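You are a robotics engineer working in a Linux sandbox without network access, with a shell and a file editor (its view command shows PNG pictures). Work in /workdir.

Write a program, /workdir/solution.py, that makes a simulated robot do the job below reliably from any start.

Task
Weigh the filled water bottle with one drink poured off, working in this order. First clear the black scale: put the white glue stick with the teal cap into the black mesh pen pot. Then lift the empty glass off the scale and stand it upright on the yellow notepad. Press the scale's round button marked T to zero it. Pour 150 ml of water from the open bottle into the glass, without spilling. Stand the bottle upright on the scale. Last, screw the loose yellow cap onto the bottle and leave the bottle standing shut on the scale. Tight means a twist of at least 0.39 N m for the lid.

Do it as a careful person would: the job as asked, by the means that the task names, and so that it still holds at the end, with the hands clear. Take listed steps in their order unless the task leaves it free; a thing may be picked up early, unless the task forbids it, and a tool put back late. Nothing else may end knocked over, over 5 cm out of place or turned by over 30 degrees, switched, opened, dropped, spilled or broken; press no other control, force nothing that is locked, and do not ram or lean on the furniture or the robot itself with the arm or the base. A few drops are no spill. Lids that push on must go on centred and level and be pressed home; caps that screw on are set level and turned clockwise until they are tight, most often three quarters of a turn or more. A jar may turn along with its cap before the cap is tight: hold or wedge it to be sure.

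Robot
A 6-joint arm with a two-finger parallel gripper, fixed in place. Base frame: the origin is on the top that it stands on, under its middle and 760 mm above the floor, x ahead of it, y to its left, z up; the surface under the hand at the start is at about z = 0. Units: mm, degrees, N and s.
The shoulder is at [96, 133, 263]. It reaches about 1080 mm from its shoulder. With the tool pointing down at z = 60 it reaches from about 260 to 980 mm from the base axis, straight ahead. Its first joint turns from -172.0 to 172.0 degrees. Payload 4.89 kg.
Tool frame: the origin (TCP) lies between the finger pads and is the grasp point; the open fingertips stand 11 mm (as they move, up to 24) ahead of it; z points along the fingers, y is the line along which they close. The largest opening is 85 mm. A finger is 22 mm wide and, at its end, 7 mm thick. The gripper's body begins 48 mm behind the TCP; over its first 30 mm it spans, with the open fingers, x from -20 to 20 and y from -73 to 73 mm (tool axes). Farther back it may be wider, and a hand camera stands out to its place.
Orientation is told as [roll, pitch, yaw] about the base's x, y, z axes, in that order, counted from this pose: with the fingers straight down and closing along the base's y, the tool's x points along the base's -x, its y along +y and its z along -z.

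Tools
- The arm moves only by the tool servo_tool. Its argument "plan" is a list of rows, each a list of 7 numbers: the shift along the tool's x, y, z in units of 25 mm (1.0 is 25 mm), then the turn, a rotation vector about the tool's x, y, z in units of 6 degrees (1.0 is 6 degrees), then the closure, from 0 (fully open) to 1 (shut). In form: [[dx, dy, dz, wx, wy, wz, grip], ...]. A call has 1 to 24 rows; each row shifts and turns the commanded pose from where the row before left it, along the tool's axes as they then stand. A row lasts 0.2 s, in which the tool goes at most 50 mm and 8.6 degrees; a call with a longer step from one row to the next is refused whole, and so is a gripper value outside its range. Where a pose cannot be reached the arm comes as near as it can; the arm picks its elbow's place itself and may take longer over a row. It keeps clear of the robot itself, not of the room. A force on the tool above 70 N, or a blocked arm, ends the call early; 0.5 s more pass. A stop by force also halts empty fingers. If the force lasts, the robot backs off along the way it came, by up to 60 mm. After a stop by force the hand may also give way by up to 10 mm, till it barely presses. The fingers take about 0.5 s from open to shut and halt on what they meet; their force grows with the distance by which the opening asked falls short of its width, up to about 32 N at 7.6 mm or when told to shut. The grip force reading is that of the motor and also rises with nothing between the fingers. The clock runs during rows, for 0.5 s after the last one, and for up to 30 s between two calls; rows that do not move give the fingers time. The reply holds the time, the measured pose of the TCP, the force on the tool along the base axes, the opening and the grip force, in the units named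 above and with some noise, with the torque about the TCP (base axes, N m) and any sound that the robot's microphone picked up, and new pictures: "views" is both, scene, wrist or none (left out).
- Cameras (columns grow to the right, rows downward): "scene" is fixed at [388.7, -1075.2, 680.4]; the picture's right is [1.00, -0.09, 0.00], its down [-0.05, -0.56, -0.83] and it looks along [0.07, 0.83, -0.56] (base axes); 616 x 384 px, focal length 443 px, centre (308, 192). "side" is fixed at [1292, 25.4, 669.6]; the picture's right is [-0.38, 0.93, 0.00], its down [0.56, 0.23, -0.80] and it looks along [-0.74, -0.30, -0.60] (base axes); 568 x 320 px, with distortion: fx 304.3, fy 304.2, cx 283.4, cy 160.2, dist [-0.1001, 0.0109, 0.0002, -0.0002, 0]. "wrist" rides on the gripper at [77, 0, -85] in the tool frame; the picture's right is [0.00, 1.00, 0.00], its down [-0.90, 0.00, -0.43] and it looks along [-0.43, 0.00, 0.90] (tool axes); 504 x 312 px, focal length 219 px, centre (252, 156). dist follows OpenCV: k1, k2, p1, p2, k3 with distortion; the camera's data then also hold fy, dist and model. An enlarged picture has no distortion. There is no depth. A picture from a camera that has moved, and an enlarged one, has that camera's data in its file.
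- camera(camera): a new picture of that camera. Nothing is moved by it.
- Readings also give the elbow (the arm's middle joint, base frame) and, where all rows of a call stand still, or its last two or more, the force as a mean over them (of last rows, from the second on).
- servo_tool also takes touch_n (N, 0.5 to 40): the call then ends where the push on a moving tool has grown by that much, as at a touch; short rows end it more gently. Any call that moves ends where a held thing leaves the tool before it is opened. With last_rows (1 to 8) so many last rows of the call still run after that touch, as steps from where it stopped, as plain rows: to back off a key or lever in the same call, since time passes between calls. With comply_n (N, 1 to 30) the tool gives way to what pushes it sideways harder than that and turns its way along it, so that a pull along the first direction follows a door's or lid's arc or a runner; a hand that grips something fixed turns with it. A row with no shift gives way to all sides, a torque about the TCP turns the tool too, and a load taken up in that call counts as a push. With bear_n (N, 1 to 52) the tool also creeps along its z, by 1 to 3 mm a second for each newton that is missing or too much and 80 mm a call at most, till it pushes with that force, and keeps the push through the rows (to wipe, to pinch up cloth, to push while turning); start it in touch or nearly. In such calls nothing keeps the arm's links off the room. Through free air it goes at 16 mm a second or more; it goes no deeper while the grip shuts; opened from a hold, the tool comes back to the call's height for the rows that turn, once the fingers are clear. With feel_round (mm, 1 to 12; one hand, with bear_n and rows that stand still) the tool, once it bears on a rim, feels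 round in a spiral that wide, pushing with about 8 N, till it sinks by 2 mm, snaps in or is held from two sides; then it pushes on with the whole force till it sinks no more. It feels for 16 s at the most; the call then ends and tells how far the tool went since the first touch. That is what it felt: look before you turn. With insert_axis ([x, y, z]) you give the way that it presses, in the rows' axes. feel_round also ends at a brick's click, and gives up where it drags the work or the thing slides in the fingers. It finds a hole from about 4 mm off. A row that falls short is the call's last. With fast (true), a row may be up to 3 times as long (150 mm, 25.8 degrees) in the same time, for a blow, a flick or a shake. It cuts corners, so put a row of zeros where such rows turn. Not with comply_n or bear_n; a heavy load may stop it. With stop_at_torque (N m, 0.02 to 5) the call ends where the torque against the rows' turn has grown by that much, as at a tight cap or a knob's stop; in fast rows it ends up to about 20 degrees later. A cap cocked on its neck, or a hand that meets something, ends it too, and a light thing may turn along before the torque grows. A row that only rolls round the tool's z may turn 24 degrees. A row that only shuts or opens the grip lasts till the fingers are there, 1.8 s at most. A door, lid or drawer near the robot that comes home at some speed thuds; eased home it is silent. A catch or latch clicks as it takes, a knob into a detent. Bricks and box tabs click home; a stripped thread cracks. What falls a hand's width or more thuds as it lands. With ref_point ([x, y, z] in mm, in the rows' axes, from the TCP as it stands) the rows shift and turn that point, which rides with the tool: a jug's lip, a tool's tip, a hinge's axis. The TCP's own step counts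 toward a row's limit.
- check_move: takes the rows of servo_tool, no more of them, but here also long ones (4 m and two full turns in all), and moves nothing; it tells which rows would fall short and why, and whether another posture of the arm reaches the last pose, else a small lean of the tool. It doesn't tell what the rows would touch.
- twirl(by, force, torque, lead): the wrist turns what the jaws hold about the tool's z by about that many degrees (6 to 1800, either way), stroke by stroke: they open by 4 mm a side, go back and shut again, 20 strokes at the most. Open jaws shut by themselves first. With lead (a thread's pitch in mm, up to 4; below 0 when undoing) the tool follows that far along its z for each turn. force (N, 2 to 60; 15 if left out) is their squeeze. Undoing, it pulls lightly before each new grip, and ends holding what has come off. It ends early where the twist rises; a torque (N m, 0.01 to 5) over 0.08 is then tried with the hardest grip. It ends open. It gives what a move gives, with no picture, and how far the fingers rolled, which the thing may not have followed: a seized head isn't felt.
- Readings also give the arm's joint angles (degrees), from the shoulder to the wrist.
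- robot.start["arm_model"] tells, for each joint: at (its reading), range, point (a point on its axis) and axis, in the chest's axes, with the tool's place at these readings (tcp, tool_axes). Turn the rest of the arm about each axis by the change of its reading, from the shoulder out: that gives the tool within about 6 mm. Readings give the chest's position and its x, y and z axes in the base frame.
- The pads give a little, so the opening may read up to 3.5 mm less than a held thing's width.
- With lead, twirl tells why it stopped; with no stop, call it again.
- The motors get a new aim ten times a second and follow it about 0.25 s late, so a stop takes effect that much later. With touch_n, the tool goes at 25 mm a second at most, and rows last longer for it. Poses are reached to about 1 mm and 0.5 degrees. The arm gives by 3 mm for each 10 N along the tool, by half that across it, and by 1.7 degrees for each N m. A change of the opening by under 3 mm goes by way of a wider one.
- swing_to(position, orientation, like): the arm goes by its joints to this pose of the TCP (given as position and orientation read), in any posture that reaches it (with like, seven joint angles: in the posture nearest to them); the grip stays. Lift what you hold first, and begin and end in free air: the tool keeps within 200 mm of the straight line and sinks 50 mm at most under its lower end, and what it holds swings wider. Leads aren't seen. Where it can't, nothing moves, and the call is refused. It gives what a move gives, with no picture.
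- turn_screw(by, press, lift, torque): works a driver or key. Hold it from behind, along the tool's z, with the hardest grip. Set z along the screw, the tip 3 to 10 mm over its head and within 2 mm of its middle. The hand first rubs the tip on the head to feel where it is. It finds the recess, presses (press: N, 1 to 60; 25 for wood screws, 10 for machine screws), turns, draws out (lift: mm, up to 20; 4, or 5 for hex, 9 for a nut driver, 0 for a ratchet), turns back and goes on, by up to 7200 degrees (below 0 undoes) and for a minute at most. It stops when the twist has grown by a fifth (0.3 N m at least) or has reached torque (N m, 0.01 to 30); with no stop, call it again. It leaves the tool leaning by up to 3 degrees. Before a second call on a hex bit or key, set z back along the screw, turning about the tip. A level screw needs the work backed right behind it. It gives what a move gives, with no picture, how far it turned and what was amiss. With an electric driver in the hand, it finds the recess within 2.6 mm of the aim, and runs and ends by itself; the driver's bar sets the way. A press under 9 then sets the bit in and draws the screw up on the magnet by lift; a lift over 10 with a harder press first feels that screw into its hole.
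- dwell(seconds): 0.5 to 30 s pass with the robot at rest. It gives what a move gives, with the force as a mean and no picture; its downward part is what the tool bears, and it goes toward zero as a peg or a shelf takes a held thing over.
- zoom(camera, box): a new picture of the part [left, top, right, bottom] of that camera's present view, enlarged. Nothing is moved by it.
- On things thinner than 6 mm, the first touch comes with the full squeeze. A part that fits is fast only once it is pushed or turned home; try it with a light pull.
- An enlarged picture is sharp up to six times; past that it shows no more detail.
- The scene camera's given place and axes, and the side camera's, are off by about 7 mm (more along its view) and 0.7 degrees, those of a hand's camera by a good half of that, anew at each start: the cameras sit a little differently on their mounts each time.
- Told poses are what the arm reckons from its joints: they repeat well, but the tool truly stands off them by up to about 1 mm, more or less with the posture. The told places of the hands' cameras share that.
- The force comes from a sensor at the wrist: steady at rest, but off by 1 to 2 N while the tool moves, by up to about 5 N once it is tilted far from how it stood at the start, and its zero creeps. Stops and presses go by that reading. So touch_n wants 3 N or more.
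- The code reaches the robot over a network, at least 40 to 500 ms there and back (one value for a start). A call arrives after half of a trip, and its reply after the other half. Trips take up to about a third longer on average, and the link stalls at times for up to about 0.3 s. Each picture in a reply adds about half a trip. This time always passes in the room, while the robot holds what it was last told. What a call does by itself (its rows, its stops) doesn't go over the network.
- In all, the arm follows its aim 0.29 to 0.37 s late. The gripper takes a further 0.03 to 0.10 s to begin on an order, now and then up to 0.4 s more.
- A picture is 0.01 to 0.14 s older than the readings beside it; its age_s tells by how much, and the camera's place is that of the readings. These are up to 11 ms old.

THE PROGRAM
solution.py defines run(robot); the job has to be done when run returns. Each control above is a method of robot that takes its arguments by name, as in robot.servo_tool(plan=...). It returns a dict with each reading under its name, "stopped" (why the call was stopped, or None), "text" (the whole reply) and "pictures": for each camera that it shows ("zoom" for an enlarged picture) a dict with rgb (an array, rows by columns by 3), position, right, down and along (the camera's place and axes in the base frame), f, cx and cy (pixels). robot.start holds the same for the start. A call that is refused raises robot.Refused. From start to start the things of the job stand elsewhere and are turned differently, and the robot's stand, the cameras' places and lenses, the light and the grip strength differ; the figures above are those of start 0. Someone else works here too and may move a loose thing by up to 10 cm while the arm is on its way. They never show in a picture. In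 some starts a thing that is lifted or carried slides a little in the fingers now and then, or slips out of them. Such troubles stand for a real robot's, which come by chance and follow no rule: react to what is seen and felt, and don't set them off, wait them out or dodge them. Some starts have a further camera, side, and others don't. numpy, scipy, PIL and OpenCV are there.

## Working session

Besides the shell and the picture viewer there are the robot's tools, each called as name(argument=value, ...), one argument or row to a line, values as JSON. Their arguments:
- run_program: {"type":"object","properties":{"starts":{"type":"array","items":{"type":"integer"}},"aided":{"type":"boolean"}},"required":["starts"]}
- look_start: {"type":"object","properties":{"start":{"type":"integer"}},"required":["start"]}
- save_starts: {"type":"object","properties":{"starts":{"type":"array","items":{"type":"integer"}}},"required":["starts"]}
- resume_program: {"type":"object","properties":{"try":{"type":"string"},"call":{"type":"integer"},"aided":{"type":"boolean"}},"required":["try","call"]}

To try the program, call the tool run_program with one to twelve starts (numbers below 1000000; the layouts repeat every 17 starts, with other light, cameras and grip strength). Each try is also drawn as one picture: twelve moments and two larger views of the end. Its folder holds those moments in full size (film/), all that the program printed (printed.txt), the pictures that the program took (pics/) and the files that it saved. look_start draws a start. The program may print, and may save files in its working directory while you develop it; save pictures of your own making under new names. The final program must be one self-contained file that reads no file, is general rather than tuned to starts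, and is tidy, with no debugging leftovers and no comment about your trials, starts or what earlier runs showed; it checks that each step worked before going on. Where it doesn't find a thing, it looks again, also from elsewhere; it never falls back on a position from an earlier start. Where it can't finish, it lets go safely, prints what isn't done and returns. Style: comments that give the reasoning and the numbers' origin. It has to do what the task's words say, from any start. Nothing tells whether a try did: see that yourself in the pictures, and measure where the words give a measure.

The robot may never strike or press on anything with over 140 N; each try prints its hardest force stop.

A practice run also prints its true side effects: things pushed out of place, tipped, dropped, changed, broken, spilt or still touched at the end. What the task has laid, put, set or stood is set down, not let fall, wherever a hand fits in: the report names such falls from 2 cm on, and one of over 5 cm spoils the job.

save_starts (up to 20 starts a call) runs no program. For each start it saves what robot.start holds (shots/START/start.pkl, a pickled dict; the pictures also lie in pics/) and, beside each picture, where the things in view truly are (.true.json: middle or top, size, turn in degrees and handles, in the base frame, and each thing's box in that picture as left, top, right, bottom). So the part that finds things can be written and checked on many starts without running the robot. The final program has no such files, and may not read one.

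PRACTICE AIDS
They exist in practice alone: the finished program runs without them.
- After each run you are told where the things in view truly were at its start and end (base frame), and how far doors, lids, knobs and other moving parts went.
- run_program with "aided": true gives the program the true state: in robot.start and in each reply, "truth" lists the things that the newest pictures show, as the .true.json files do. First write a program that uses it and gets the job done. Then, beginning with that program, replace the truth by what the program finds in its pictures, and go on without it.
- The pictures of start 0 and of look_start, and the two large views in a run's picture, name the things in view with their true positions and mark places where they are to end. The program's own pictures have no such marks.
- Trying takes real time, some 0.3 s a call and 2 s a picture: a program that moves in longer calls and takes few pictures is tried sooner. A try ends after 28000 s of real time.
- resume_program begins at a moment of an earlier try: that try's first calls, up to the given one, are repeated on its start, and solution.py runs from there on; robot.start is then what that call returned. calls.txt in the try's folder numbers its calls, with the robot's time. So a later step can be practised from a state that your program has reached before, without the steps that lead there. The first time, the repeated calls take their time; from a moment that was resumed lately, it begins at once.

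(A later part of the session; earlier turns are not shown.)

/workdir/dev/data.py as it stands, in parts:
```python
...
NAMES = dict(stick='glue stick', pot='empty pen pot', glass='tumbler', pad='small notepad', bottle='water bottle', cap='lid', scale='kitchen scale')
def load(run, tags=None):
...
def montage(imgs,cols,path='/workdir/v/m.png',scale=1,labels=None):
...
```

View /workdir/v/m.png

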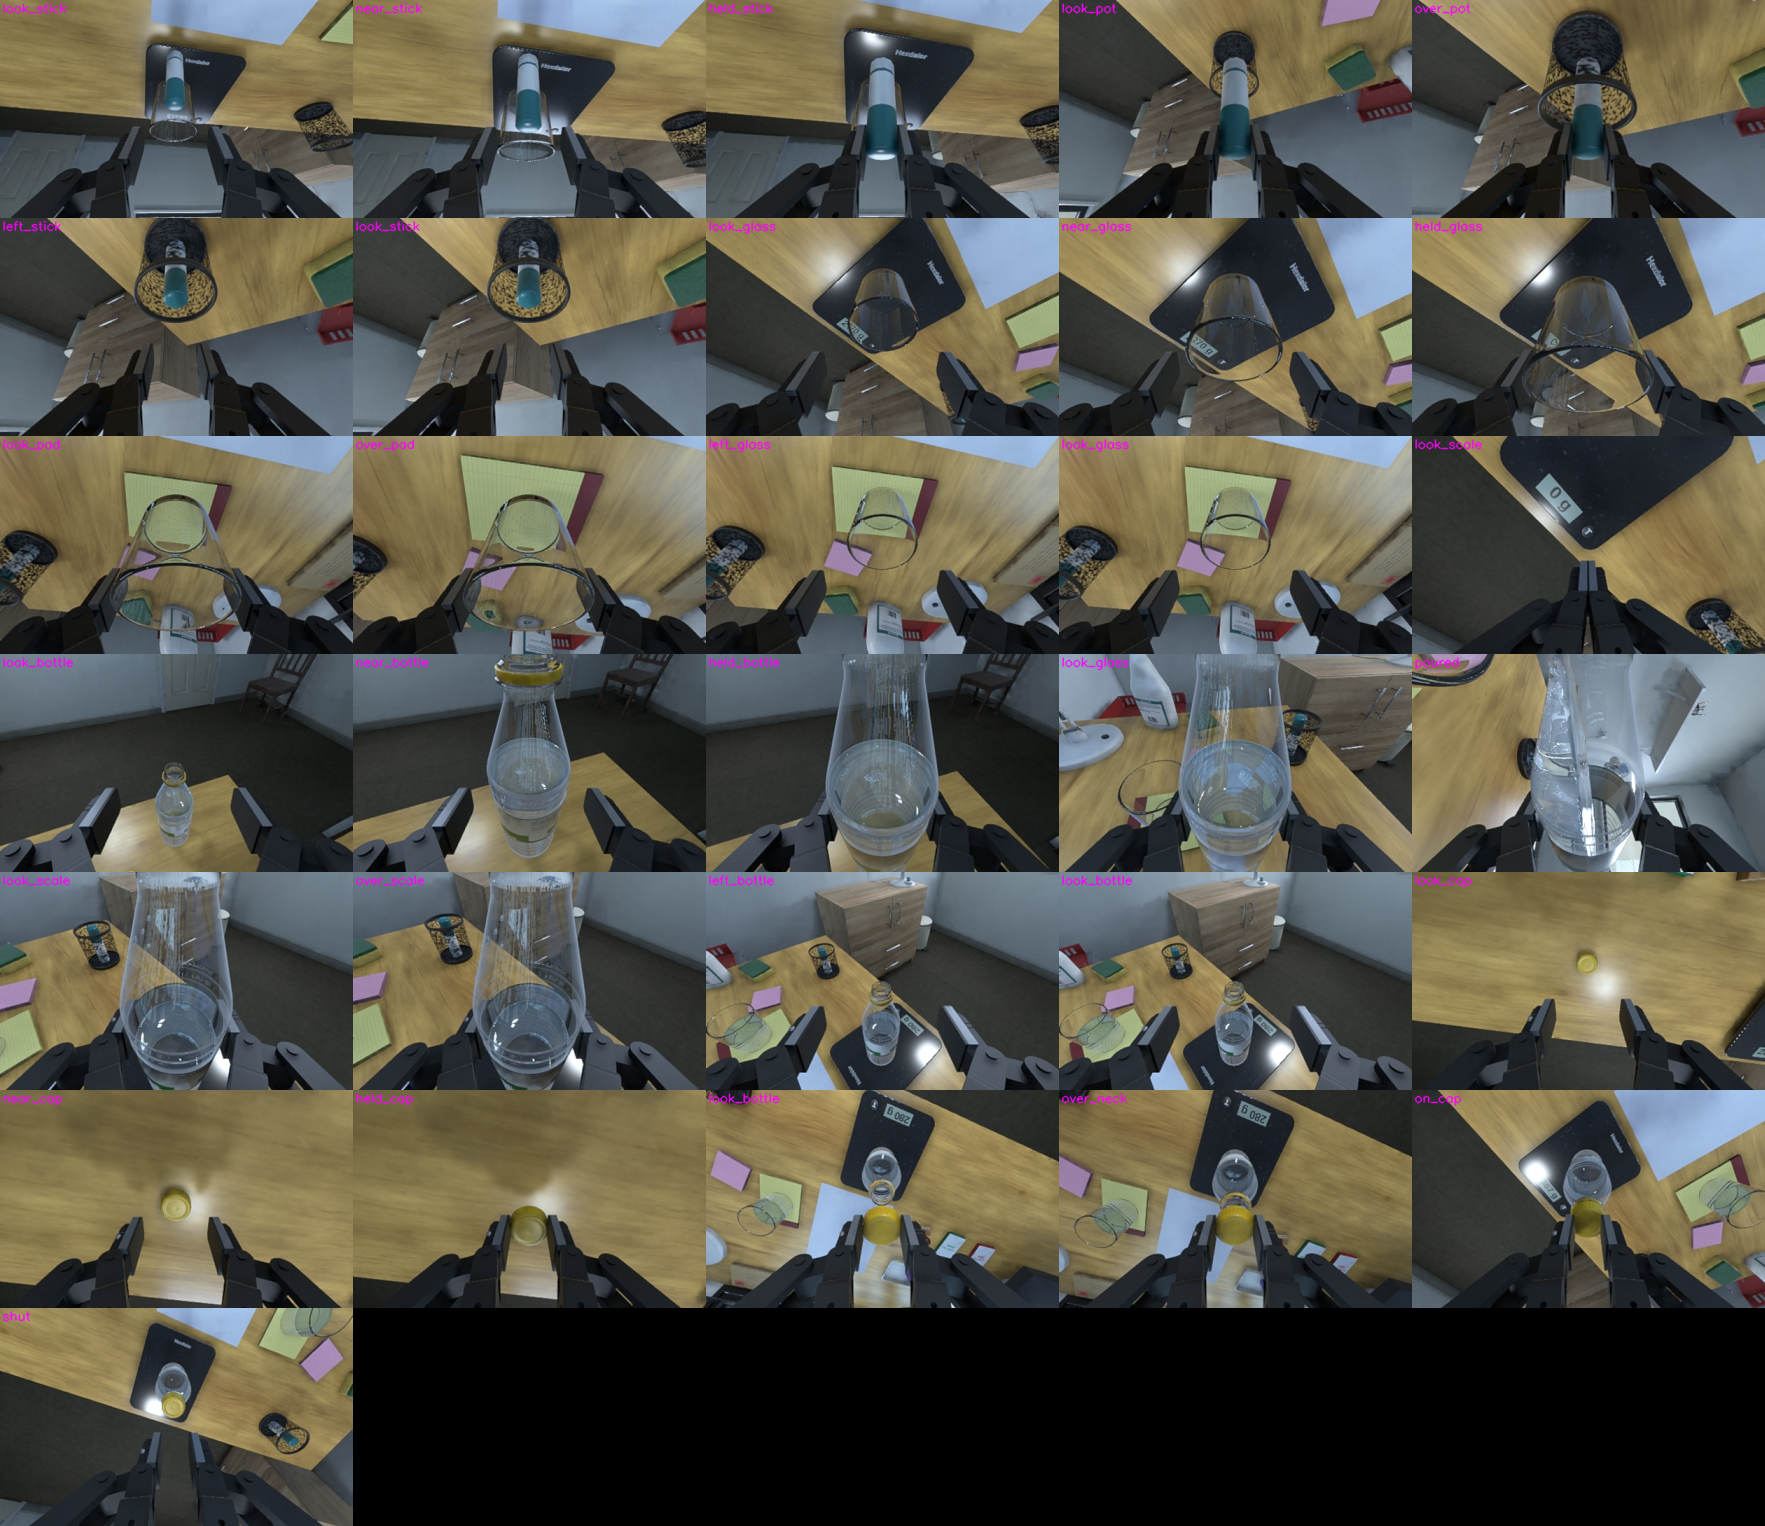

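```bash
cd /workdir/dev; cat > refcal.py <<'E'
# offline reference calibration of the wrist camera's mount from desk features
from data import *
import sys,itertools
from scipy.spatial import cKDTree
from scipy.spatial.transform import Rotation as Ro
from scipy.optimize import least_squares
def cam(p): return np.array(p['position'],float), np.array([p['right'],p['down'],p['along']],float).T
def ortho(s,res=1.0):
    p=s['pic']; c,R=cam(p)
    X,Y=np.meshgrid(np.arange(50,1200,res),np.arange(-480,220,res))
    d=(np.stack([X,Y,0*X],-1)-c)@R
    z=np.maximum(d[...,2],1e-3)
    u=p['cx']-.5+p['f']*d[...,0]/z; v=p['cy']-.5+p['f']*d[...,1]/z
    rng=np.linalg.norm(d,axis=-1)
    ok=(u>2)&(u<501)&(v>2)&(v<(190 if p['f']<230 else 309))&(d[...,2]>0)&(c[2]/rng>.5)
    img=cv2.remap(p['rgb'],u.astype('f4'),v.astype('f4'),cv2.INTER_CUBIC)
    return cv2.cvtColor(img,cv2.COLOR_RGB2GRAY),ok
def calib(run):
    S=[s for s in load(run) if s['cam']=='wrist' and not s['tag'].startswith('out')]
    sift=cv2.SIFT_create(contrastThreshold=0.01,edgeThreshold=6,enable_precise_upscale=True)
    F=[]
    for s in S:
        g,ok=ortho(s)
        if ok.sum()<3000: continue
        m=cv2.erode(ok.astype('u1'),np.ones((13,13)))
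        kp=sift.detect(g,m)
        kp=[cv2.KeyPoint(k.pt[0],k.pt[1],k.size,0,k.response,k.octave) for k in kp if k.size>2.2]
        if len(kp)<5: continue
        kp,de=sift.compute(g,kp)
        P=np.array([k.pt for k in kp])+[50,-480]
        P,i=np.unique(P,axis=0,return_index=True); de=de[i]
        c,R=cam(s['pic'])
        rays=(np.c_[P,np.zeros(len(P))]-c)@R
        F.append((P,de/np.linalg.norm(de,axis=1)[:,None],c,R,rays))
    M=[]
    for a,b in itertools.combinations(range(len(F)),2):
        A,B=F[a],F[b]
        if np.linalg.norm(A[2]-B[2])<5: continue
        sim=A[1]@B[1].T
        sim[np.linalg.norm(A[0][:,None]-B[0][None],axis=-1)>25]=0
        j=sim.argmax(1); i=np.where((sim.max(1)>.93)&(sim.argmax(0)[j]==np.arange(len(j))))[0]
        if len(i)<6: continue
        i=np.random.permutation(i)[:40]
        M+=[(a,b,A[4][k],B[4][j[k]]) for k in i]
    C=np.array([f[2] for f in F]); R=np.array([f[3] for f in F])
    ia=np.array([m[0] for m in M]); ib=np.array([m[1] for m in M]); ra=np.array([m[2] for m in M]); rb=np.array([m[3] for m in M])
    def hit(x,i,r):
        c=C[i]+R[i]@x[:3]; d=np.einsum('nij,nj->ni',R[i],r@Ro.from_rotvec(x[3:6],degrees=True).as_matrix().T)
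        return c[:,:2]-d[:,:2]*((c[:,2]-x[6])/d[:,2])[:,None]
    def res(x): return np.r_[(hit(x,ia,ra)-hit(x,ib,rb)).ravel()]
    x=np.zeros(7)
    for sc in (4,1.5,.6): x=least_squares(res,x,loss='cauchy',f_scale=sc).x
    r=np.linalg.norm(res(x).reshape(-1,2),axis=1)
    print(run,len(F),len(M),np.round(x,2),'inl',round((r<1.5).mean(),2),'med',round(np.median(r[r<1.5]),2),flush=True)
    return x
if __name__=='__main__':
    out=pickle.load(open('refcal.pkl','rb')) if os.path.exists('refcal.pkl') else {}
    for run in sys.argv[1:]: out[run]=calib(run)
    pickle.dump(out,open('refcal.pkl','wb'))
E
time python3 refcal.py 012_start0 013_start0 012_start1 013_start{2,3,4,5,6,7,8}
```

```text
012_start0 31 10623 [ 0.77  0.64  8.66 -0.58 -0.05 -0.05  1.73] inl 0.23 med 0.92
013_start0 81 19713 [ 0.49 -0.4   9.13 -0.66 -0.01 -0.06  0.87] inl 0.25 med 0.87
012_start1 70 14171 [-4.08 -5.53 -2.    0.03 -0.15 -0.08 -0.04] inl 0.31 med 0.83
013_start2 75 12152 [-5.68 -1.02 -7.77  0.21 -0.56  0.01 -0.1 ] inl 0.45 med 0.76
013_start3 71 22913 [-0.53  3.07  2.75  0.32  0.41 -0.04 -1.02] inl 0.5 med 0.72
013_start4 75 30336 [-3.23 -2.24 -7.45 -0.11  0.18  0.19 -0.2 ] inl 0.45 med 0.82
013_start5 76 20357 [ 3.14  0.81 -1.14  0.   -0.44 -0.09 -0.36] inl 0.47 med 0.78
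013_start6 84 26756 [ 1.82  0.65 -0.72  0.35 -0.2   0.21 -0.12] inl 0.47 med 0.71
013_start7 74 25566 [-4.23 -2.86 -6.27  0.16  0.09  0.46 -0.5 ] inl 0.61 med 0.68
013_start8 74 24587 [-1.63 -0.4  -1.58 -0.36 -0.27 -0.   -0.73] inl 0.59 med 0.65
real	7m22.950s
user	10m45.885s
sys	0m58.310s
```

```bash
cd /workdir/dev; cat > s2.py <<'E'
from data import *
from scipy.spatial.transform import Rotation as Ro
import math
REF=pickle.load(open('refcal.pkl','rb'))
def fingertip(o): return math.sqrt(57.0 ** 2 - (o / 2 - 6) ** 2) - 33.3
def truecam(run,p):
    x=REF[run]; R=np.array([p['right'],p['down'],p['along']],float).T
    return np.array(p['position'])+R@x[:3], R@Ro.from_rotvec(x[3:6],degrees=True).as_matrix()
ims=[]
for run in ['013_start0','012_start1','013_start2','013_start3','013_start4','013_start7']:
    S=load(run,'rowB'); 
    avg=np.mean([s['pic']['rgb'].astype(float) for s in S],0)
    avg=255*(avg/255)**.6
    s=S[0]; p=s['pic']; c,R=truecam(run,p); P,A=s['pose']
    print(run,[np.round(A.T@(np.array(t['pic']['position'])-t['pose'][0]),1) if 0 else np.round(t['pose'][1].T@(np.array(t['pic']['position'])-t['pose'][0]),1).tolist() for t in S],[t['width'] for t in S])
    k=3
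    big=cv2.resize(avg,None,fx=k,fy=k,interpolation=cv2.INTER_CUBIC)
    h=s['width']/2; t=fingertip(s['width'])
    for sd in(-1,1):
        for q in [(11,h,t),(11,h+7.5,t),(-11,h,t),(11,h,t-37.5),(11,h+7.5,t-37.5),(-11,h,t-37.5)]:
            d=(P+A@[q[0],sd*q[1],q[2]]-c)@R
            u,v=p['cx']+p['f']*d[0]/d[2],p['cy']+p['f']*d[1]/d[2]
            cv2.circle(big,(int(u*k),int(v*k)),2,(255,0,0),-1)
    ims.append(np.hstack([big[180*k:312*k,80*k:200*k],big[180*k:312*k,304*k:424*k]]))
montage(ims,2)
E
python3 s2.py
```

```text
013_start0 [[76.2, 0.5, -84.2], [76.4, 0.6, -84.4], [76.2, 0.6, -84.4], [76.5, 0.8, -84.3], [76.4, 0.5, -84.1]] [85.1, 85.1, 85.1, 85.1, 85.1]
012_start1 [[76.9, -0.5, -84.2], [76.9, -0.6, -83.8], [77.1, -0.5, -84.4], [77.2, -0.8, -83.9], [77.2, -0.8, -84.2]] [85.2, 85.2, 85.2, 85.2, 85.2]
013_start2 [[77.4, -0.8, -84.0], [77.3, -0.5, -84.3], [77.4, -0.2, -84.3], [77.3, -0.4, -84.1], [77.4, -0.6, -84.2]] [85.3, 85.3, 85.3, 85.3, 85.3]
013_start3 [[76.0, 0.4, -84.2], [76.3, -0.2, -84.3], [76.3, 0.0, -84.0], [76.2, 0.4, -83.9], [76.0, 0.3, -83.7]] [85.3, 85.3, 85.3, 85.3, 85.3]
013_start4 [[76.8, -1.2, -83.7], [77.1, -1.3, -84.3], [76.9, -0.6, -84.3], [77.3, -0.8, -83.8], [77.2, -0.7, -84.1]] [85.1, 85.1, 85.1, 85.1, 85.1]
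013_start7 [[76.9, 0.9, -84.2], [76.7, 0.4, -83.9], [76.4, 0.8, -84.5], [76.6, 0.9, -84.2], [76.8, 1.2, -84.2]] [85.2, 85.2, 85.2, 85.2, 85.2]
```

View /workdir/v/m.png

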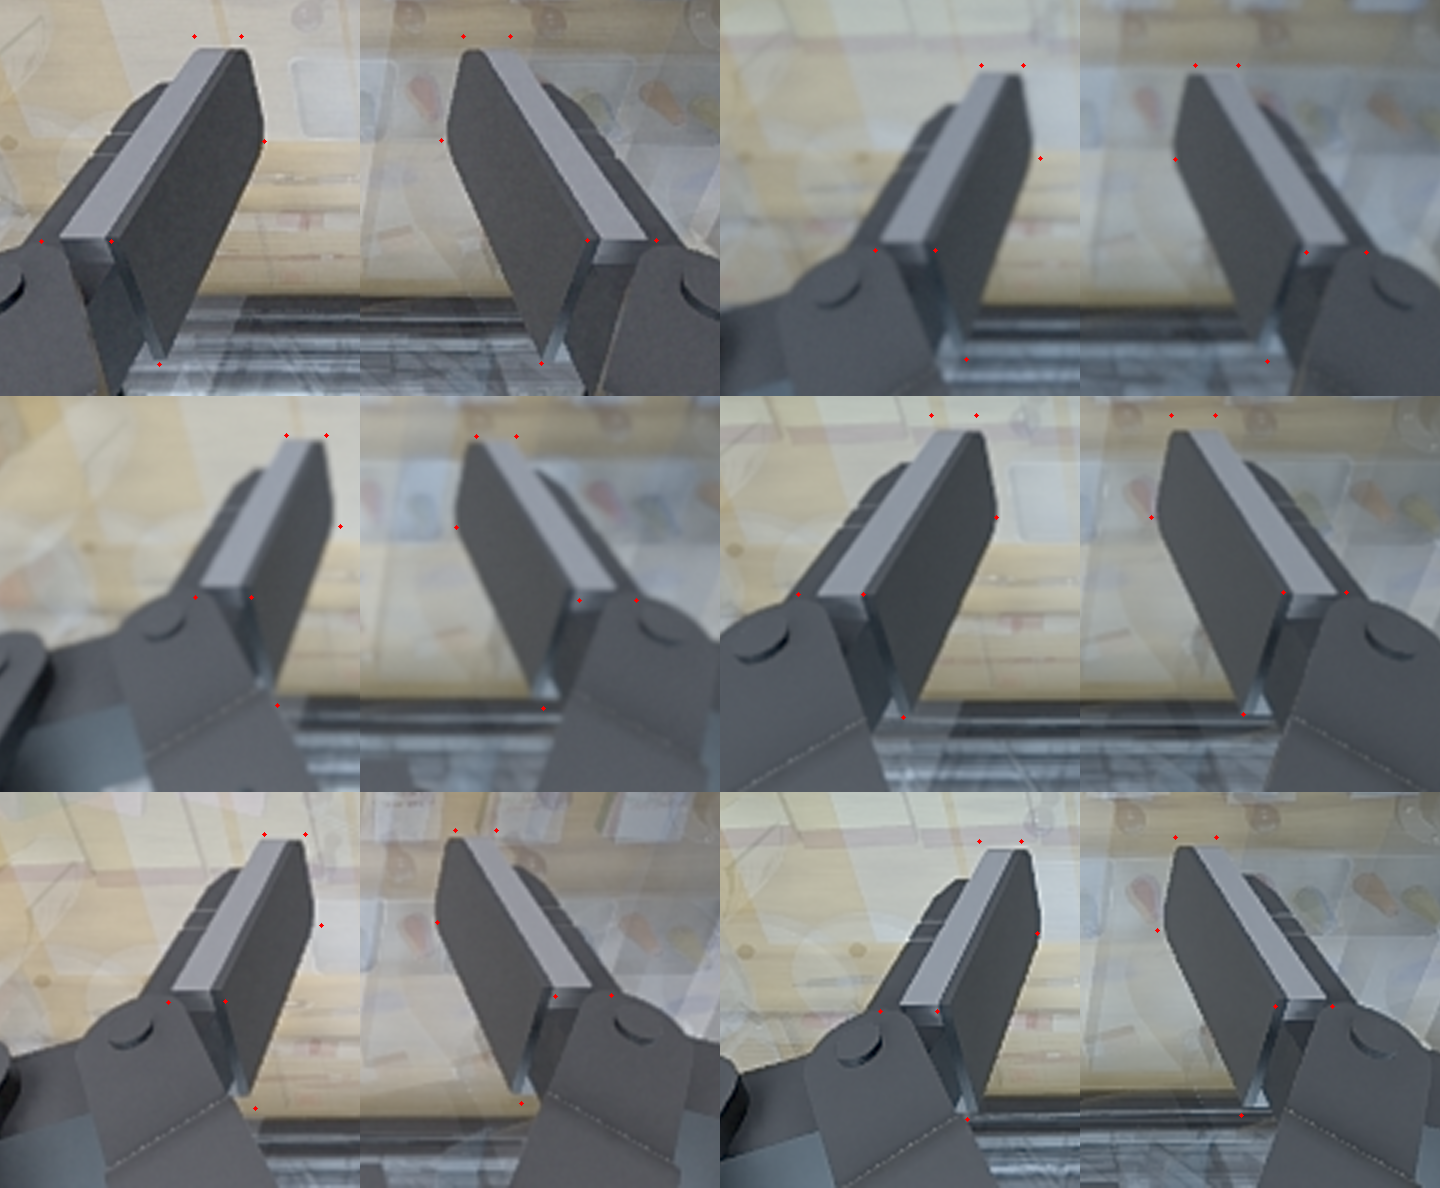

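```bash
cd /workdir/dev; cat > s3.py <<'E'
from data import *
from scipy.spatial.transform import Rotation as Ro
np.set_printoptions(linewidth=200,suppress=True)
N=np.array([[0,1,0],[-.903,0,-.43],[-.43,0,.903]]).T
for run in ['013_start0','013_start4']:
    S=pickle.load(open('/workdir/runs/'+run+'/shots.pkl','rb'))
    print({k:v for k,v in S[0]['pic'].items()})
    for s in S[::4]:
        if s['cam']!='wrist': continue
        p=s['pic']; R=np.array([p['right'],p['down'],p['along']],float).T; P,A=s['pose']
        print('%-14s'%s['tag'],np.round(A.T@(p['position']-P),1),np.round(np.array(p['position'])-P-A@[77,0,-84.1],1),np.round(Ro.from_matrix(A.T@R@N.T).as_rotvec(degrees=True),2),p.get('age_s'))
import json
for s in (0,4,5):
    st=pickle.load(open(f'/workdir/shots/{s}/start.pkl','rb')); p=st['pictures']['wrist']; print(st['position'],st['orientation'],p['position'],p['right'],p['along'])
E
python3 s3.py
```

```text
{'position': array([ 299.6, -418.5,  504.9]), 'right': array([-1.    , -0.0033,  0.0023]), 'down': array([-0.0019,  0.9025,  0.4306]), 'along': array([-0.0035,  0.4306, -0.9026]), 'f': 218.9, 'cx': 252.0, 'cy': 156.0, 'age_s': 0.076, 'rgb': None}
rowB           [ 76.2   0.5 -84.2] [-0.5  0.8  0.1] [-0.13 -0.04  0.01] 0.076
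rowBz          [ 76.4   0.7 -84.4] [-0.7  0.7  0.3] [-0.07 -0.08  0.01] 0.095
rowBz          [ 76.2   0.8 -84.4] [-0.8  0.8  0.3] [ 0.03 -0.03 -0.05] 0.067
rowB           [ 76.4   0.5 -84.1] [-0.5  0.6 -0. ] [-0.03  0.06 -0.04] 0.071
outBz          [ 76.8   0.7 -84.1] [-0.5  0.5  0.1] [-0.03 -0.04  0.04] 0.07
outBz          [ 77.3   0.7 -84.1] [-0.7  0.2 -0.2] [-0.15  0.02  0.07] 0.065
outz           [ 77.4   0.9 -84.7] [-1.   0.6  0. ] [-0.05  0.09  0.05] 0.072
rowAz          [ 77.6  -0.5 -84.2] [-0.5  0.6  0.1] [ 0.05  0.03 -0.06] 0.078
rowAz          [ 77.7  -0.7 -84.1] [-0.7  0.7 -0. ] [ 0.09  0.04 -0.09] 0.085
grip_stick     [ 77.8  -0.1 -84.5] [-0.7  0.5  0.1] [-0.02  0.02  0.02] 0.09
over_pot       [ 77.9   0.1 -84.3] [-0.7  0.7 -0.1] [-0.01  0.03 -0.02] 0.087
look_stickz    [ 77.6  -0.3 -84.3] [-0.6  0.2  0. ] [-0.03  0.01 -0.08] 0.08
grip_glass     [ 77.5  -0.1 -83.9] [-0.4  0.2 -0.2] [ 0.02  0.07 -0.01] 0.073
look_glass     [ 77.6   0.1 -84.1] [-0.5  0.3 -0. ] [ 0.05  0.08 -0.04] 0.074
near_glass     [ 77.5   0.2 -84.3] [-0.3  0.4  0.2] [ 0.01  0.05 -0.07] 0.089
look_padz      [ 77.5   0.5 -84.4] [-0.3  0.7  0.3] [ 0.04  0.03 -0.01] 0.089
look_glass     [ 77.6   0.4 -84.2] [-0.5  0.6  0.1] [0.04 0.06 0.01] 0.088
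tared          [ 77.4   0.2 -84.3] [-0.2  0.4  0.2] [ 0.08  0.09 -0.03] 0.08
grip_bottle    [ 76.5   1.  -84.8] [-0.6  1.1 -0.2] [-0.05  0.01 -0.09] 0.079
poured         [ 76.7  -0.5 -85.3] [-1.   0.8 -0.5] [ 0.03  0.03 -0.09] 0.083
over_scale     [ 76.    0.1 -85.3] [-1.2  0.9 -0.5] [-0.01 -0.13 -0.04] 0.083
look_bottlez   [ 76.2   0.2 -85.2] [-1.1  0.7 -0.4] [ 0.09 -0.12 -0.04] 0.095
grip_cap       [ 77.6  -0.8 -83.9] [-0.9  0.4 -0.2] [ 0.03  0.06 -0.08] 0.084
over_neck      [ 76.3   0.2 -84.2] [-0.4  0.6  0.1] [-0.11 -0.13 -0.  ] 0.075
{'position': array([ 301.2, -419.6,  504. ]), 'right': array([-1.    ,  0.0001,  0.0067]), 'down': array([0.003 , 0.9021, 0.4316]), 'along': array([-0.0061,  0.4316, -0.9021]), 'f': 218.9, 'cx': 252.0, 'cy': 156.0, 'age_s': 0.034, 'rgb': None}
rowB           [ 76.8  -1.2 -83.7] [ 1.2  0.2 -0.4] [-0.19 -0.11  0.11] 0.034
rowBz          [ 77.1  -1.2 -84.3] [ 1.2 -0.1  0.2] [-0.08 -0.06  0.  ] 0.052
rowBz          [ 76.9  -0.5 -84.4] [0.5 0.1 0.3] [-0.02 -0.04  0.05] 0.052
rowB           [ 77.2  -0.7 -84.1] [ 0.7 -0.2 -0. ] [-0.05 -0.15  0.06] 0.054
outBz          [ 77.2  -0.5 -83.8] [ 0.5 -0.2 -0.4] [-0.07 -0.06  0.16] 0.053
outBz          [ 77.3  -0.9 -84. ] [ 0.7 -0.7 -0.3] [-0.19 -0.    0.15] 0.033
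outz           [ 76.8  -0.4 -83.9] [ 0.4 -0.2  0. ] [-0.03  0.13  0.12] 0.039
rowAz          [ 76.8   0.9 -83.7] [ 0.9 -0.2 -0.4] [0.13 0.02 0.06] 0.041
rowAz          [ 76.5   0.7 -84.4] [ 0.7 -0.5  0.3] [0.14 0.12 0.05] 0.025
grip_stick     [ 76.5   0.6 -84.5] [ 0.5 -0.7 -0.2] [0.01 0.01 0.12] 0.054
over_pot       [ 76.7   0.  -83.6] [ 0.2 -0.1 -0.6] [ 0.   -0.17  0.1 ] 0.05
look_stickz    [ 77.2   0.1 -83.5] [ 0.6 -0.2 -0.2] [ 0.07 -0.17  0.05] 0.051
grip_glass     [ 76.2   0.4 -84. ] [ 0.8 -0.2  0.1] [0.02 0.18 0.06] 0.051
over_pad       [ 76.5  -0.6 -83.7] [ 0.7 -0.4 -0.3] [-0.11  0.07  0.07] 0.036
look_glassz    [ 76.   -0.6 -83.8] [ 1.1 -0.4 -0.1] [-0.05  0.12  0.08] 0.047
look_bottle    [ 76.2   1.2 -84.7] [ 1.3 -0.6 -0.5] [-0.    0.03  0.11] 0.027
held_bottle    [ 75.8   0.8 -84.8] [ 1.  -1.  -0.9] [0.04 0.15 0.11] 0.034
after_pour     [ 75.9   1.  -84.4] [ 0.9 -0.9 -0.9] [-0.03  0.06  0.16] 0.047
down_scale     [ 76.    1.1 -84.6] [ 1.  -1.  -0.7] [-0.01  0.01  0.14] 0.029
look_cap       [ 76.4   1.1 -84.4] [ 1.3 -0.2  0.3] [0.14 0.15 0.09] 0.053
held_cap       [ 76.4   0.9 -84.2] [ 1.1 -0.3  0.1] [0.06 0.13 0.02] 0.051
on_cap         [ 76.2  -0.  -83.9] [ 0.7 -0.3 -0.2] [-0.07  0.1   0.05] 0.029
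[458.3, 31.3, 422.9] [-0.1, 0.0, 0.0] [380.7  32.2 507. ] [ 0.0002  1.     -0.0011] [ 0.4296 -0.0011 -0.903 ]
[588.8, 53.2, 416.6] [0.0, 0.0, 0.0] [513.1  53.  500.8] [0.0009 1.     0.0012] [ 0.428   0.0007 -0.9037]
[491.0, 17.7, 448.1] [0.0, 0.0, 0.0] [414.5  17.2 532.4] [-0.0013  1.     -0.0016] [ 0.4278 -0.0009 -0.9039]
```

```bash
cd /workdir/dev; cat > s4.py <<'E'
from data import *
import sys
RUNS=['013_start0','012_start1']+['013_start%d'%i for i in range(2,9)]
ims=[];lab=[]
for run in RUNS:
    for tag in sys.argv[1].split(','):
        k=0
        if ':' in tag: tag,k=tag.split(':'); k=int(k)
        S=load(run,tag)
        if S: ims.append(S[k if abs(k)<len(S) or -k==len(S) else -1]['pic']['rgb']); lab.append(run[-1]+' '+tag)
montage(ims,int(sys.argv[2]),scale=float(sys.argv[3]),labels=lab)
E
python3 s4.py 'look_capz,look_bottlez:-1' 4 0.8
```

```text
(no output)
```

View /workdir/v/m.png

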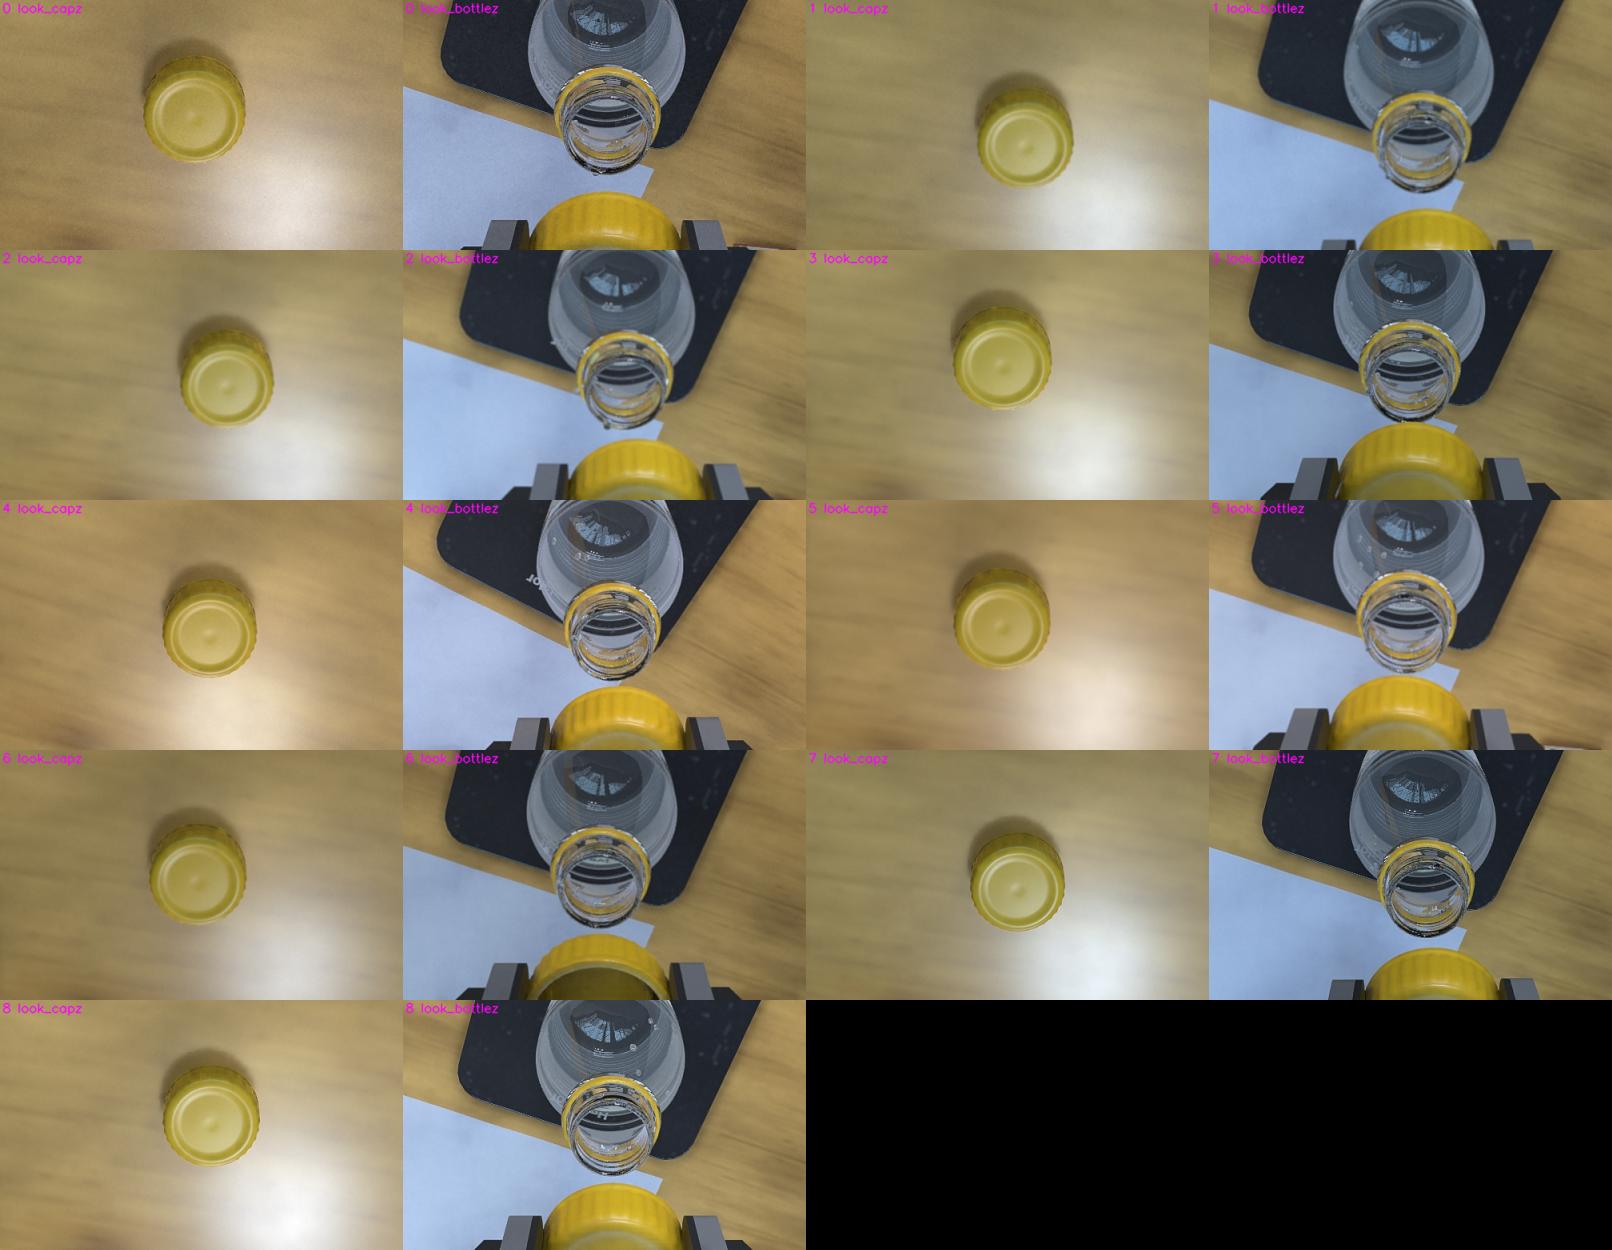

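```bash
cd /workdir/dev; cat >> data.py <<'E'
from scipy.spatial.transform import Rotation as Ro
RUNS=['013_start0','012_start1']+['013_start%d'%i for i in range(2,9)]
REF=pickle.load(open('/workdir/dev/refcal.pkl','rb')) if os.path.exists('/workdir/dev/refcal.pkl') else {}
def truecam(run,p):
    x=REF[run]; R=np.array([p['right'],p['down'],p['along']],float).T
    return np.array(p['position'])+R@x[:3], R@Ro.from_rotvec(x[3:6],degrees=True).as_matrix()
def tfoot(s,name):
    t=s['truth'][NAMES[name]]; return np.array([t['centre'][0],t['centre'][1],t['foot_top_z'][0]],float)
np.set_printoptions(linewidth=200,suppress=True)
E
cat > s5.py <<'E'
from data import *
import collections
def chroma(rgb):
    l=np.log(cv2.GaussianBlur(rgb.astype('f4'),(0,0),.8)+8)
    return np.dstack([l.mean(2),(l[...,0]+l[...,1])/2-l[...,2],l[...,1]-l[...,0]])
acc=collections.defaultdict(list)
for run in RUNS:
    S=[s for s in load(run) if s['cam']=='wrist']
    B=[s for s in S if s['tag']=='rowB']
    allc=np.concatenate([chroma(s['pic']['rgb'])[:150].reshape(-1,3) for s in B])
    wood=np.median(allc[allc[:,1]>np.median(allc[:,1])*.5],0)
    print(run,np.round(wood,2), np.round([np.median(chroma(s['pic']['rgb'])[:150,:,0]) for s in B],2))
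    T=B[-1]
    for s in S:
        p=s['pic']; c,R=truecam(run,p); C=chroma(p['rgb'])-wood
        def at(P):
            d=(P-c)@R; u,v=p['cx']+p['f']*d[0]/d[2],p['cy']+p['f']*d[1]/d[2]
            if d[2]>0 and 3<u<500 and 3<v<(190 if not s['zoom'] else 300): return C[int(v),int(u)]
        tag=s['tag'].rstrip('z')
        def add(k,P):
            v=at(P)
            if v is not None: acc[k].append(v)
        def side(f,r,z): 
            d=(c-f)*[1,1,0]; return f+d/np.linalg.norm(d)*r+[0,0,z]
        if tag in('rowB','rowA'):
            try:
                add('pad_'+tag,tfoot(T,'pad')+[0,0,8]); add('cap_'+tag,tfoot(T,'cap')+[0,0,13]); add('teal_'+tag,tfoot(T,'stick')+[0,0,92]); add('pot_'+tag,tfoot(T,'pot')+[0,0,4])
                add('scale_'+tag,tfoot(T,'scale')+[65,20,18]); add('lcd_'+tag,tfoot(T,'scale')+[-34,-86,18])
                add('paper_'+tag,tfoot(T,'scale')+[0,250,0]); add('wood_'+tag,tfoot(T,'scale')+[-200,0,0])
            except KeyError as e: pass
        if tag=='look_cap': add('cap_near',tfoot(s,'cap')+[0,0,13]); add('cap_side',side(tfoot(s,'cap'),16,7)); add('wood_glare',side(tfoot(s,'cap'),-30,0))
        if tag=='near_stick': add('teal_near',side(tfoot(s,'stick'),12,75)); add('white_near',side(tfoot(s,'stick'),12,35)); add('teal_top',tfoot(s,'stick')+[0,0,97])
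        if tag=='look_bottle' and s['zoom']: add('collar',side(tfoot(s,'bottle'),15.5,199))
        if tag=='look_pad': add('pad_near',tfoot(s,'pad')+[0,30,8])
for k,v in sorted(acc.items()):
    v=np.array(v); print('%-12s'%k,len(v),*[np.round(np.percentile(v[:,i],[5,50,95]),2) for i in range(3)])
E
python3 s5.py
```

```text
013_start0 [ 4.78  0.51 -0.17] [4.8  4.79 4.72 4.75 4.74]
012_start1 [ 4.73  0.45 -0.11] [4.78 4.72 4.7  4.66 4.69]
013_start2 [ 4.84  0.48 -0.13] [4.75 4.78 4.81 4.79 4.92]
013_start3 [ 4.78  0.48 -0.12] [4.75 4.75 4.77 4.77 4.7 ]
013_start4 [ 4.82  0.54 -0.19] [4.48 4.78 4.69 4.71 4.77]
013_start5 [ 4.81  0.54 -0.18] [4.72 4.71 4.7  4.85 4.69]
013_start6 [ 4.73  0.52 -0.15] [4.71 4.66 4.71 4.74 4.68]
013_start7 [ 4.79  0.47 -0.11] [4.79 4.76 4.73 4.76 4.71]
013_start8 [ 4.88  0.49 -0.14] [4.84 4.84 4.87 4.84 4.85]
cap_near     21 [0.1  0.19 0.33] [-0.35  0.06  0.28] [0.05 0.07 0.11]
cap_rowA     54 [-0.21 -0.11  0.08] [-0.59  0.7   0.78] [0.03 0.04 0.23]
cap_rowB     103 [-0.21 -0.11 -0.01] [0.05 0.67 0.72] [0.03 0.04 0.05]
cap_side     21 [-0.56 -0.43 -0.38] [0.02 0.58 0.69] [-0.03  0.01  0.04]
collar       18 [-0.34 -0.08  0.21] [-0.25  0.36  0.71] [-0.02  0.02  0.09]
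lcd_rowA     81 [-0.96 -0.37  0.59] [-0.69 -0.65 -0.52] [0.17 0.23 0.31]
lcd_rowB     108 [-1.07 -0.96 -0.7 ] [-0.73 -0.7  -0.68] [0.24 0.29 0.34]
pad_near     18 [-0.17  0.18  0.27] [-0.7  -0.26 -0.22] [0.18 0.2  0.26]
pad_rowA     49 [0.25 0.33 0.41] [-0.23 -0.22 -0.2 ] [0.19 0.21 0.22]
pad_rowB     81 [0.26 0.34 0.45] [-0.24 -0.22 -0.19] [0.19 0.21 0.22]
paper_rowA   57 [0.38 0.47 0.54] [-0.75 -0.73 -0.71] [0.27 0.28 0.29]
paper_rowB   91 [0.4  0.47 0.57] [-0.75 -0.73 -0.71] [0.27 0.28 0.29]
pot_rowA     56 [-1.17 -0.95 -0.76] [-0.67 -0.64 -0.61] [0.18 0.21 0.24]
pot_rowB     64 [-1.17 -0.93 -0.68] [-0.67 -0.63 -0.57] [0.17 0.21 0.23]
scale_rowA   72 [-1.   -0.78  0.23] [-0.71 -0.66 -0.55] [0.17 0.22 0.26]
scale_rowB   109 [-1.12 -0.99 -0.77] [-0.74 -0.71 -0.61] [0.2  0.24 0.27]
teal_near    7 [-0.68 -0.49 -0.42] [-1.16 -1.03 -0.84] [0.73 0.86 1.1 ]
teal_rowA    71 [-0.28 -0.04  0.3 ] [-1.   -0.84 -0.72] [0.4  0.59 0.84]
teal_rowB    108 [-0.33 -0.25 -0.14] [-1.04 -1.02 -0.97] [0.82 0.89 0.93]
teal_top     8 [-0.47 -0.26  0.42] [-1.05 -1.   -0.74] [0.41 0.84 0.94]
white_near   7 [0.06 0.28 0.39] [-0.71 -0.68 -0.55] [0.17 0.27 0.29]
wood_glare   20 [0.28 0.45 0.58] [-0.46 -0.37 -0.29] [0.06 0.09 0.12]
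wood_rowA    63 [-0.01  0.11  0.27] [-0.58 -0.03  0.02] [-0.01  0.01  0.2 ]
wood_rowB    110 [-0.01  0.08  0.19] [-0.3   0.01  0.02] [-0.01  0.    0.08]
```

```bash
cd /workdir/dev; cat > src/40_views.py <<'E'
# --------------------------------------------------------------------------
# Pictures. All come from the wrist camera, which can be brought close to things.
# --------------------------------------------------------------------------

def log_colours(rgb):
    """Lightness, yellowness and greenness as logarithms, so that shade shifts only the first.

    Greenness is counted from the line between wood and grey, along which glare moves a colour.
    """
    red, green, blue = np.log(rgb.astype(np.float32) + 8).transpose(2, 0, 1)
    yellow = (red + green) / 2 - blue
    return np.dstack([(red + green + blue) / 3, yellow, green - red + 0.36 * yellow])


# Colours as boxes (lowest, highest) of log_colours, counted from the desk's wood, which takes out
# the light's strength and cast. Pure grey lies at a yellowness of -0.7.
COLOURS = {"black": ((-9, -9, -9), (-0.5, -0.35, 0.15)),
           "teal": ((-9, -9, 0.25), (9, -0.75, 9)),
           "pale yellow": ((-0.15, -0.5, 0.06), (9, -0.05, 0.26)),
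           "yellow": ((-9, 0.0, 0.08), (9, 9, 9))}
COLOUR_SOFTNESS = np.array([0.3, 0.2, 0.06])


class View:
    """A picture with the pose of the tool that took it, prepared for matching shapes."""

    def __init__(self, picture, tool, opening):
        self.rgb, self.tool, self.opening = np.asarray(picture["rgb"], np.uint8), tool, opening
        self.f, self.middle = picture["f"], np.array([picture["cx"], picture["cy"]]) - 0.5
        self.colours = log_colours(cv2.GaussianBlur(self.rgb.astype(np.float32), (0, 0), 0.7))
        self.maps = {}

    def calibrate(self, mount, wood):
        """Place the camera by its pose in the tool frame, and blank what the hand hides."""
        self.position = self.tool[0] + self.tool[1] @ mount[0]
        self.axes = self.tool[1] @ mount[1]
        self.wood, self.maps = wood, {}
        self.free = np.ones(self.rgb.shape[:2], np.float32)
        for side in (-1, 1):
            for part in finger_parts(self.opening):
                corners = self.project(self.tool[0] + (part * [1, side, 1]) @ self.tool[1].T)
                cv2.fillConvexPoly(self.free, cv2.convexHull(corners.astype(np.int32)), 0.0)
        return self

    def project(self, points):
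        """Pixel places of points; those behind the camera land far outside the picture."""
        local = (points - self.position) @ self.axes
        depth = local[..., 2:]
        return np.where(depth > 5, self.middle + self.f * local[..., :2] / np.maximum(depth, 5), -9e3)

    def edges(self, blur):
        """Per pixel the edge's direction as a doubled angle, of length near 1 where it is clear.

        Doubling makes dark-to-light and light-to-dark edges, and thin lines, all count alike.
        The strength levels off, so that a faint rim weighs nearly as much as a bright glint.
        """
        if blur not in self.maps:
            smooth = cv2.GaussianBlur(self.colours * np.float32([1, 0.8, 1.2]), (0, 0), 0.6 * blur)
            down, right = np.gradient(smooth * blur, axis=(0, 1))
            tensor = cv2.GaussianBlur(np.dstack([
                (right ** 2 - down ** 2).sum(2), 2 * (right * down).sum(2),
                (right ** 2 + down ** 2).sum(2)]), (0, 0), 0.7 * blur)
            energy = tensor[..., 2:]
            around = cv2.GaussianBlur(energy, (0, 0), 2.5 * blur)[..., None]
            self.maps[blur] = np.dstack([tensor[..., :2] / (0.5 * energy + around + EDGE_FLOOR ** 2),
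                                         np.ones_like(self.free)]) * self.free[..., None]
        return self.maps[blur]

    def likeness(self, colour):
        """Per pixel, from 0 to 1, how well it fits one of COLOURS."""
        if colour not in self.maps:
            low, high = COLOURS[colour]
            inside = np.minimum(self.colours - self.wood - low, high - (self.colours - self.wood))
            fits = np.clip(0.5 + inside / COLOUR_SOFTNESS, 0, 1).min(axis=2)
            self.maps[colour] = np.dstack([fits * self.free, self.free]).astype(np.float32)
        return self.maps[colour]


EDGE_FLOOR = 0.025


def sample(image, places):
    places = places.astype(np.float32)
    return cv2.remap(image, places, None, cv2.INTER_LINEAR, borderMode=cv2.BORDER_CONSTANT)


def finger_parts(opening):
    """Corners of two boxes that enclose a finger: its pad, and the links behind it."""
    tip, half = fingertip(opening), opening / 2
    pad = itertools.product((-12, 12), (half - 1, half + 13), (tip + 1, tip - 38))
    links = [(x, y, z) for x in (-20, 20) for y, z in
             ((half - 3, tip - 40), (half + 18, tip - 36), (half / 2 + 56, tip - 60), (0, -62))]
    return np.array(list(pad)), np.array(links)
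E
cat > vz.py <<'E'
# offline harness: loads the sources into one namespace
from data import *
import glob as _g
def NOTE(*a): pass
def LOG(*a): pass
for _f in sorted(_g.glob('/workdir/dev/src/[1-4]*.py')): exec(compile(open(_f).read(),_f,'exec'))
NOMINAL=(np.array([77,0,-84.1]),np.array([[0,1,0],[-.9029,0,-.4299],[-.4299,0,.9029]]).T)
def refmount(run):
    x=REF[run]; return NOMINAL[0]+NOMINAL[1]@x[:3], NOMINAL[1]@Ro.from_rotvec(x[3:6],degrees=True).as_matrix()
def tool_of(s):
    # the dataset has the pose of the last motion call; take the attitude from the picture
    p=s['pic']; R=np.array([p['right'],p['down'],p['along']],float).T
    U,_,V=np.linalg.svd(R@NOMINAL[1].T); return s['pose'][0],U@V
def mkview(s): return View(s['pic'],tool_of(s),s['width'])
E
cat > s6.py <<'E'
from vz import *
ims=[]
for run,tag in [('013_start0','rowB'),('013_start2','rowB'),('013_start3','near_stick'),('013_start3','look_scale'),('013_start3','held_cap'),('013_start3','near_glass')]:
    s=load(run,tag)[-1 if tag=='rowB' else 0]; v=mkview(s).calibrate(refmount(run),np.array([4.8,.5,.04]))
    ims.append(v.rgb*(.5+.5*v.free[...,None])+(1-v.free[...,None])*[60,0,0])
    e=v.edges(1.5); a=np.arctan2(e[...,1],e[...,0]); m=np.hypot(e[...,0],e[...,1])
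    ims.append(cv2.cvtColor(np.dstack([(a/np.pi*90+90),255+0*a,np.clip(m*200,0,255)]).astype('u1'),cv2.COLOR_HSV2RGB))
    ims.append(255*np.dstack([v.likeness('yellow')[...,0]+.4*v.likeness('black')[...,0],v.likeness('pale yellow')[...,0],v.likeness('teal')[...,0]+.4*v.likeness('black')[...,0]]))
montage(ims,3,scale=.9)
E
python3 s6.py
```

```text
(no output)
```

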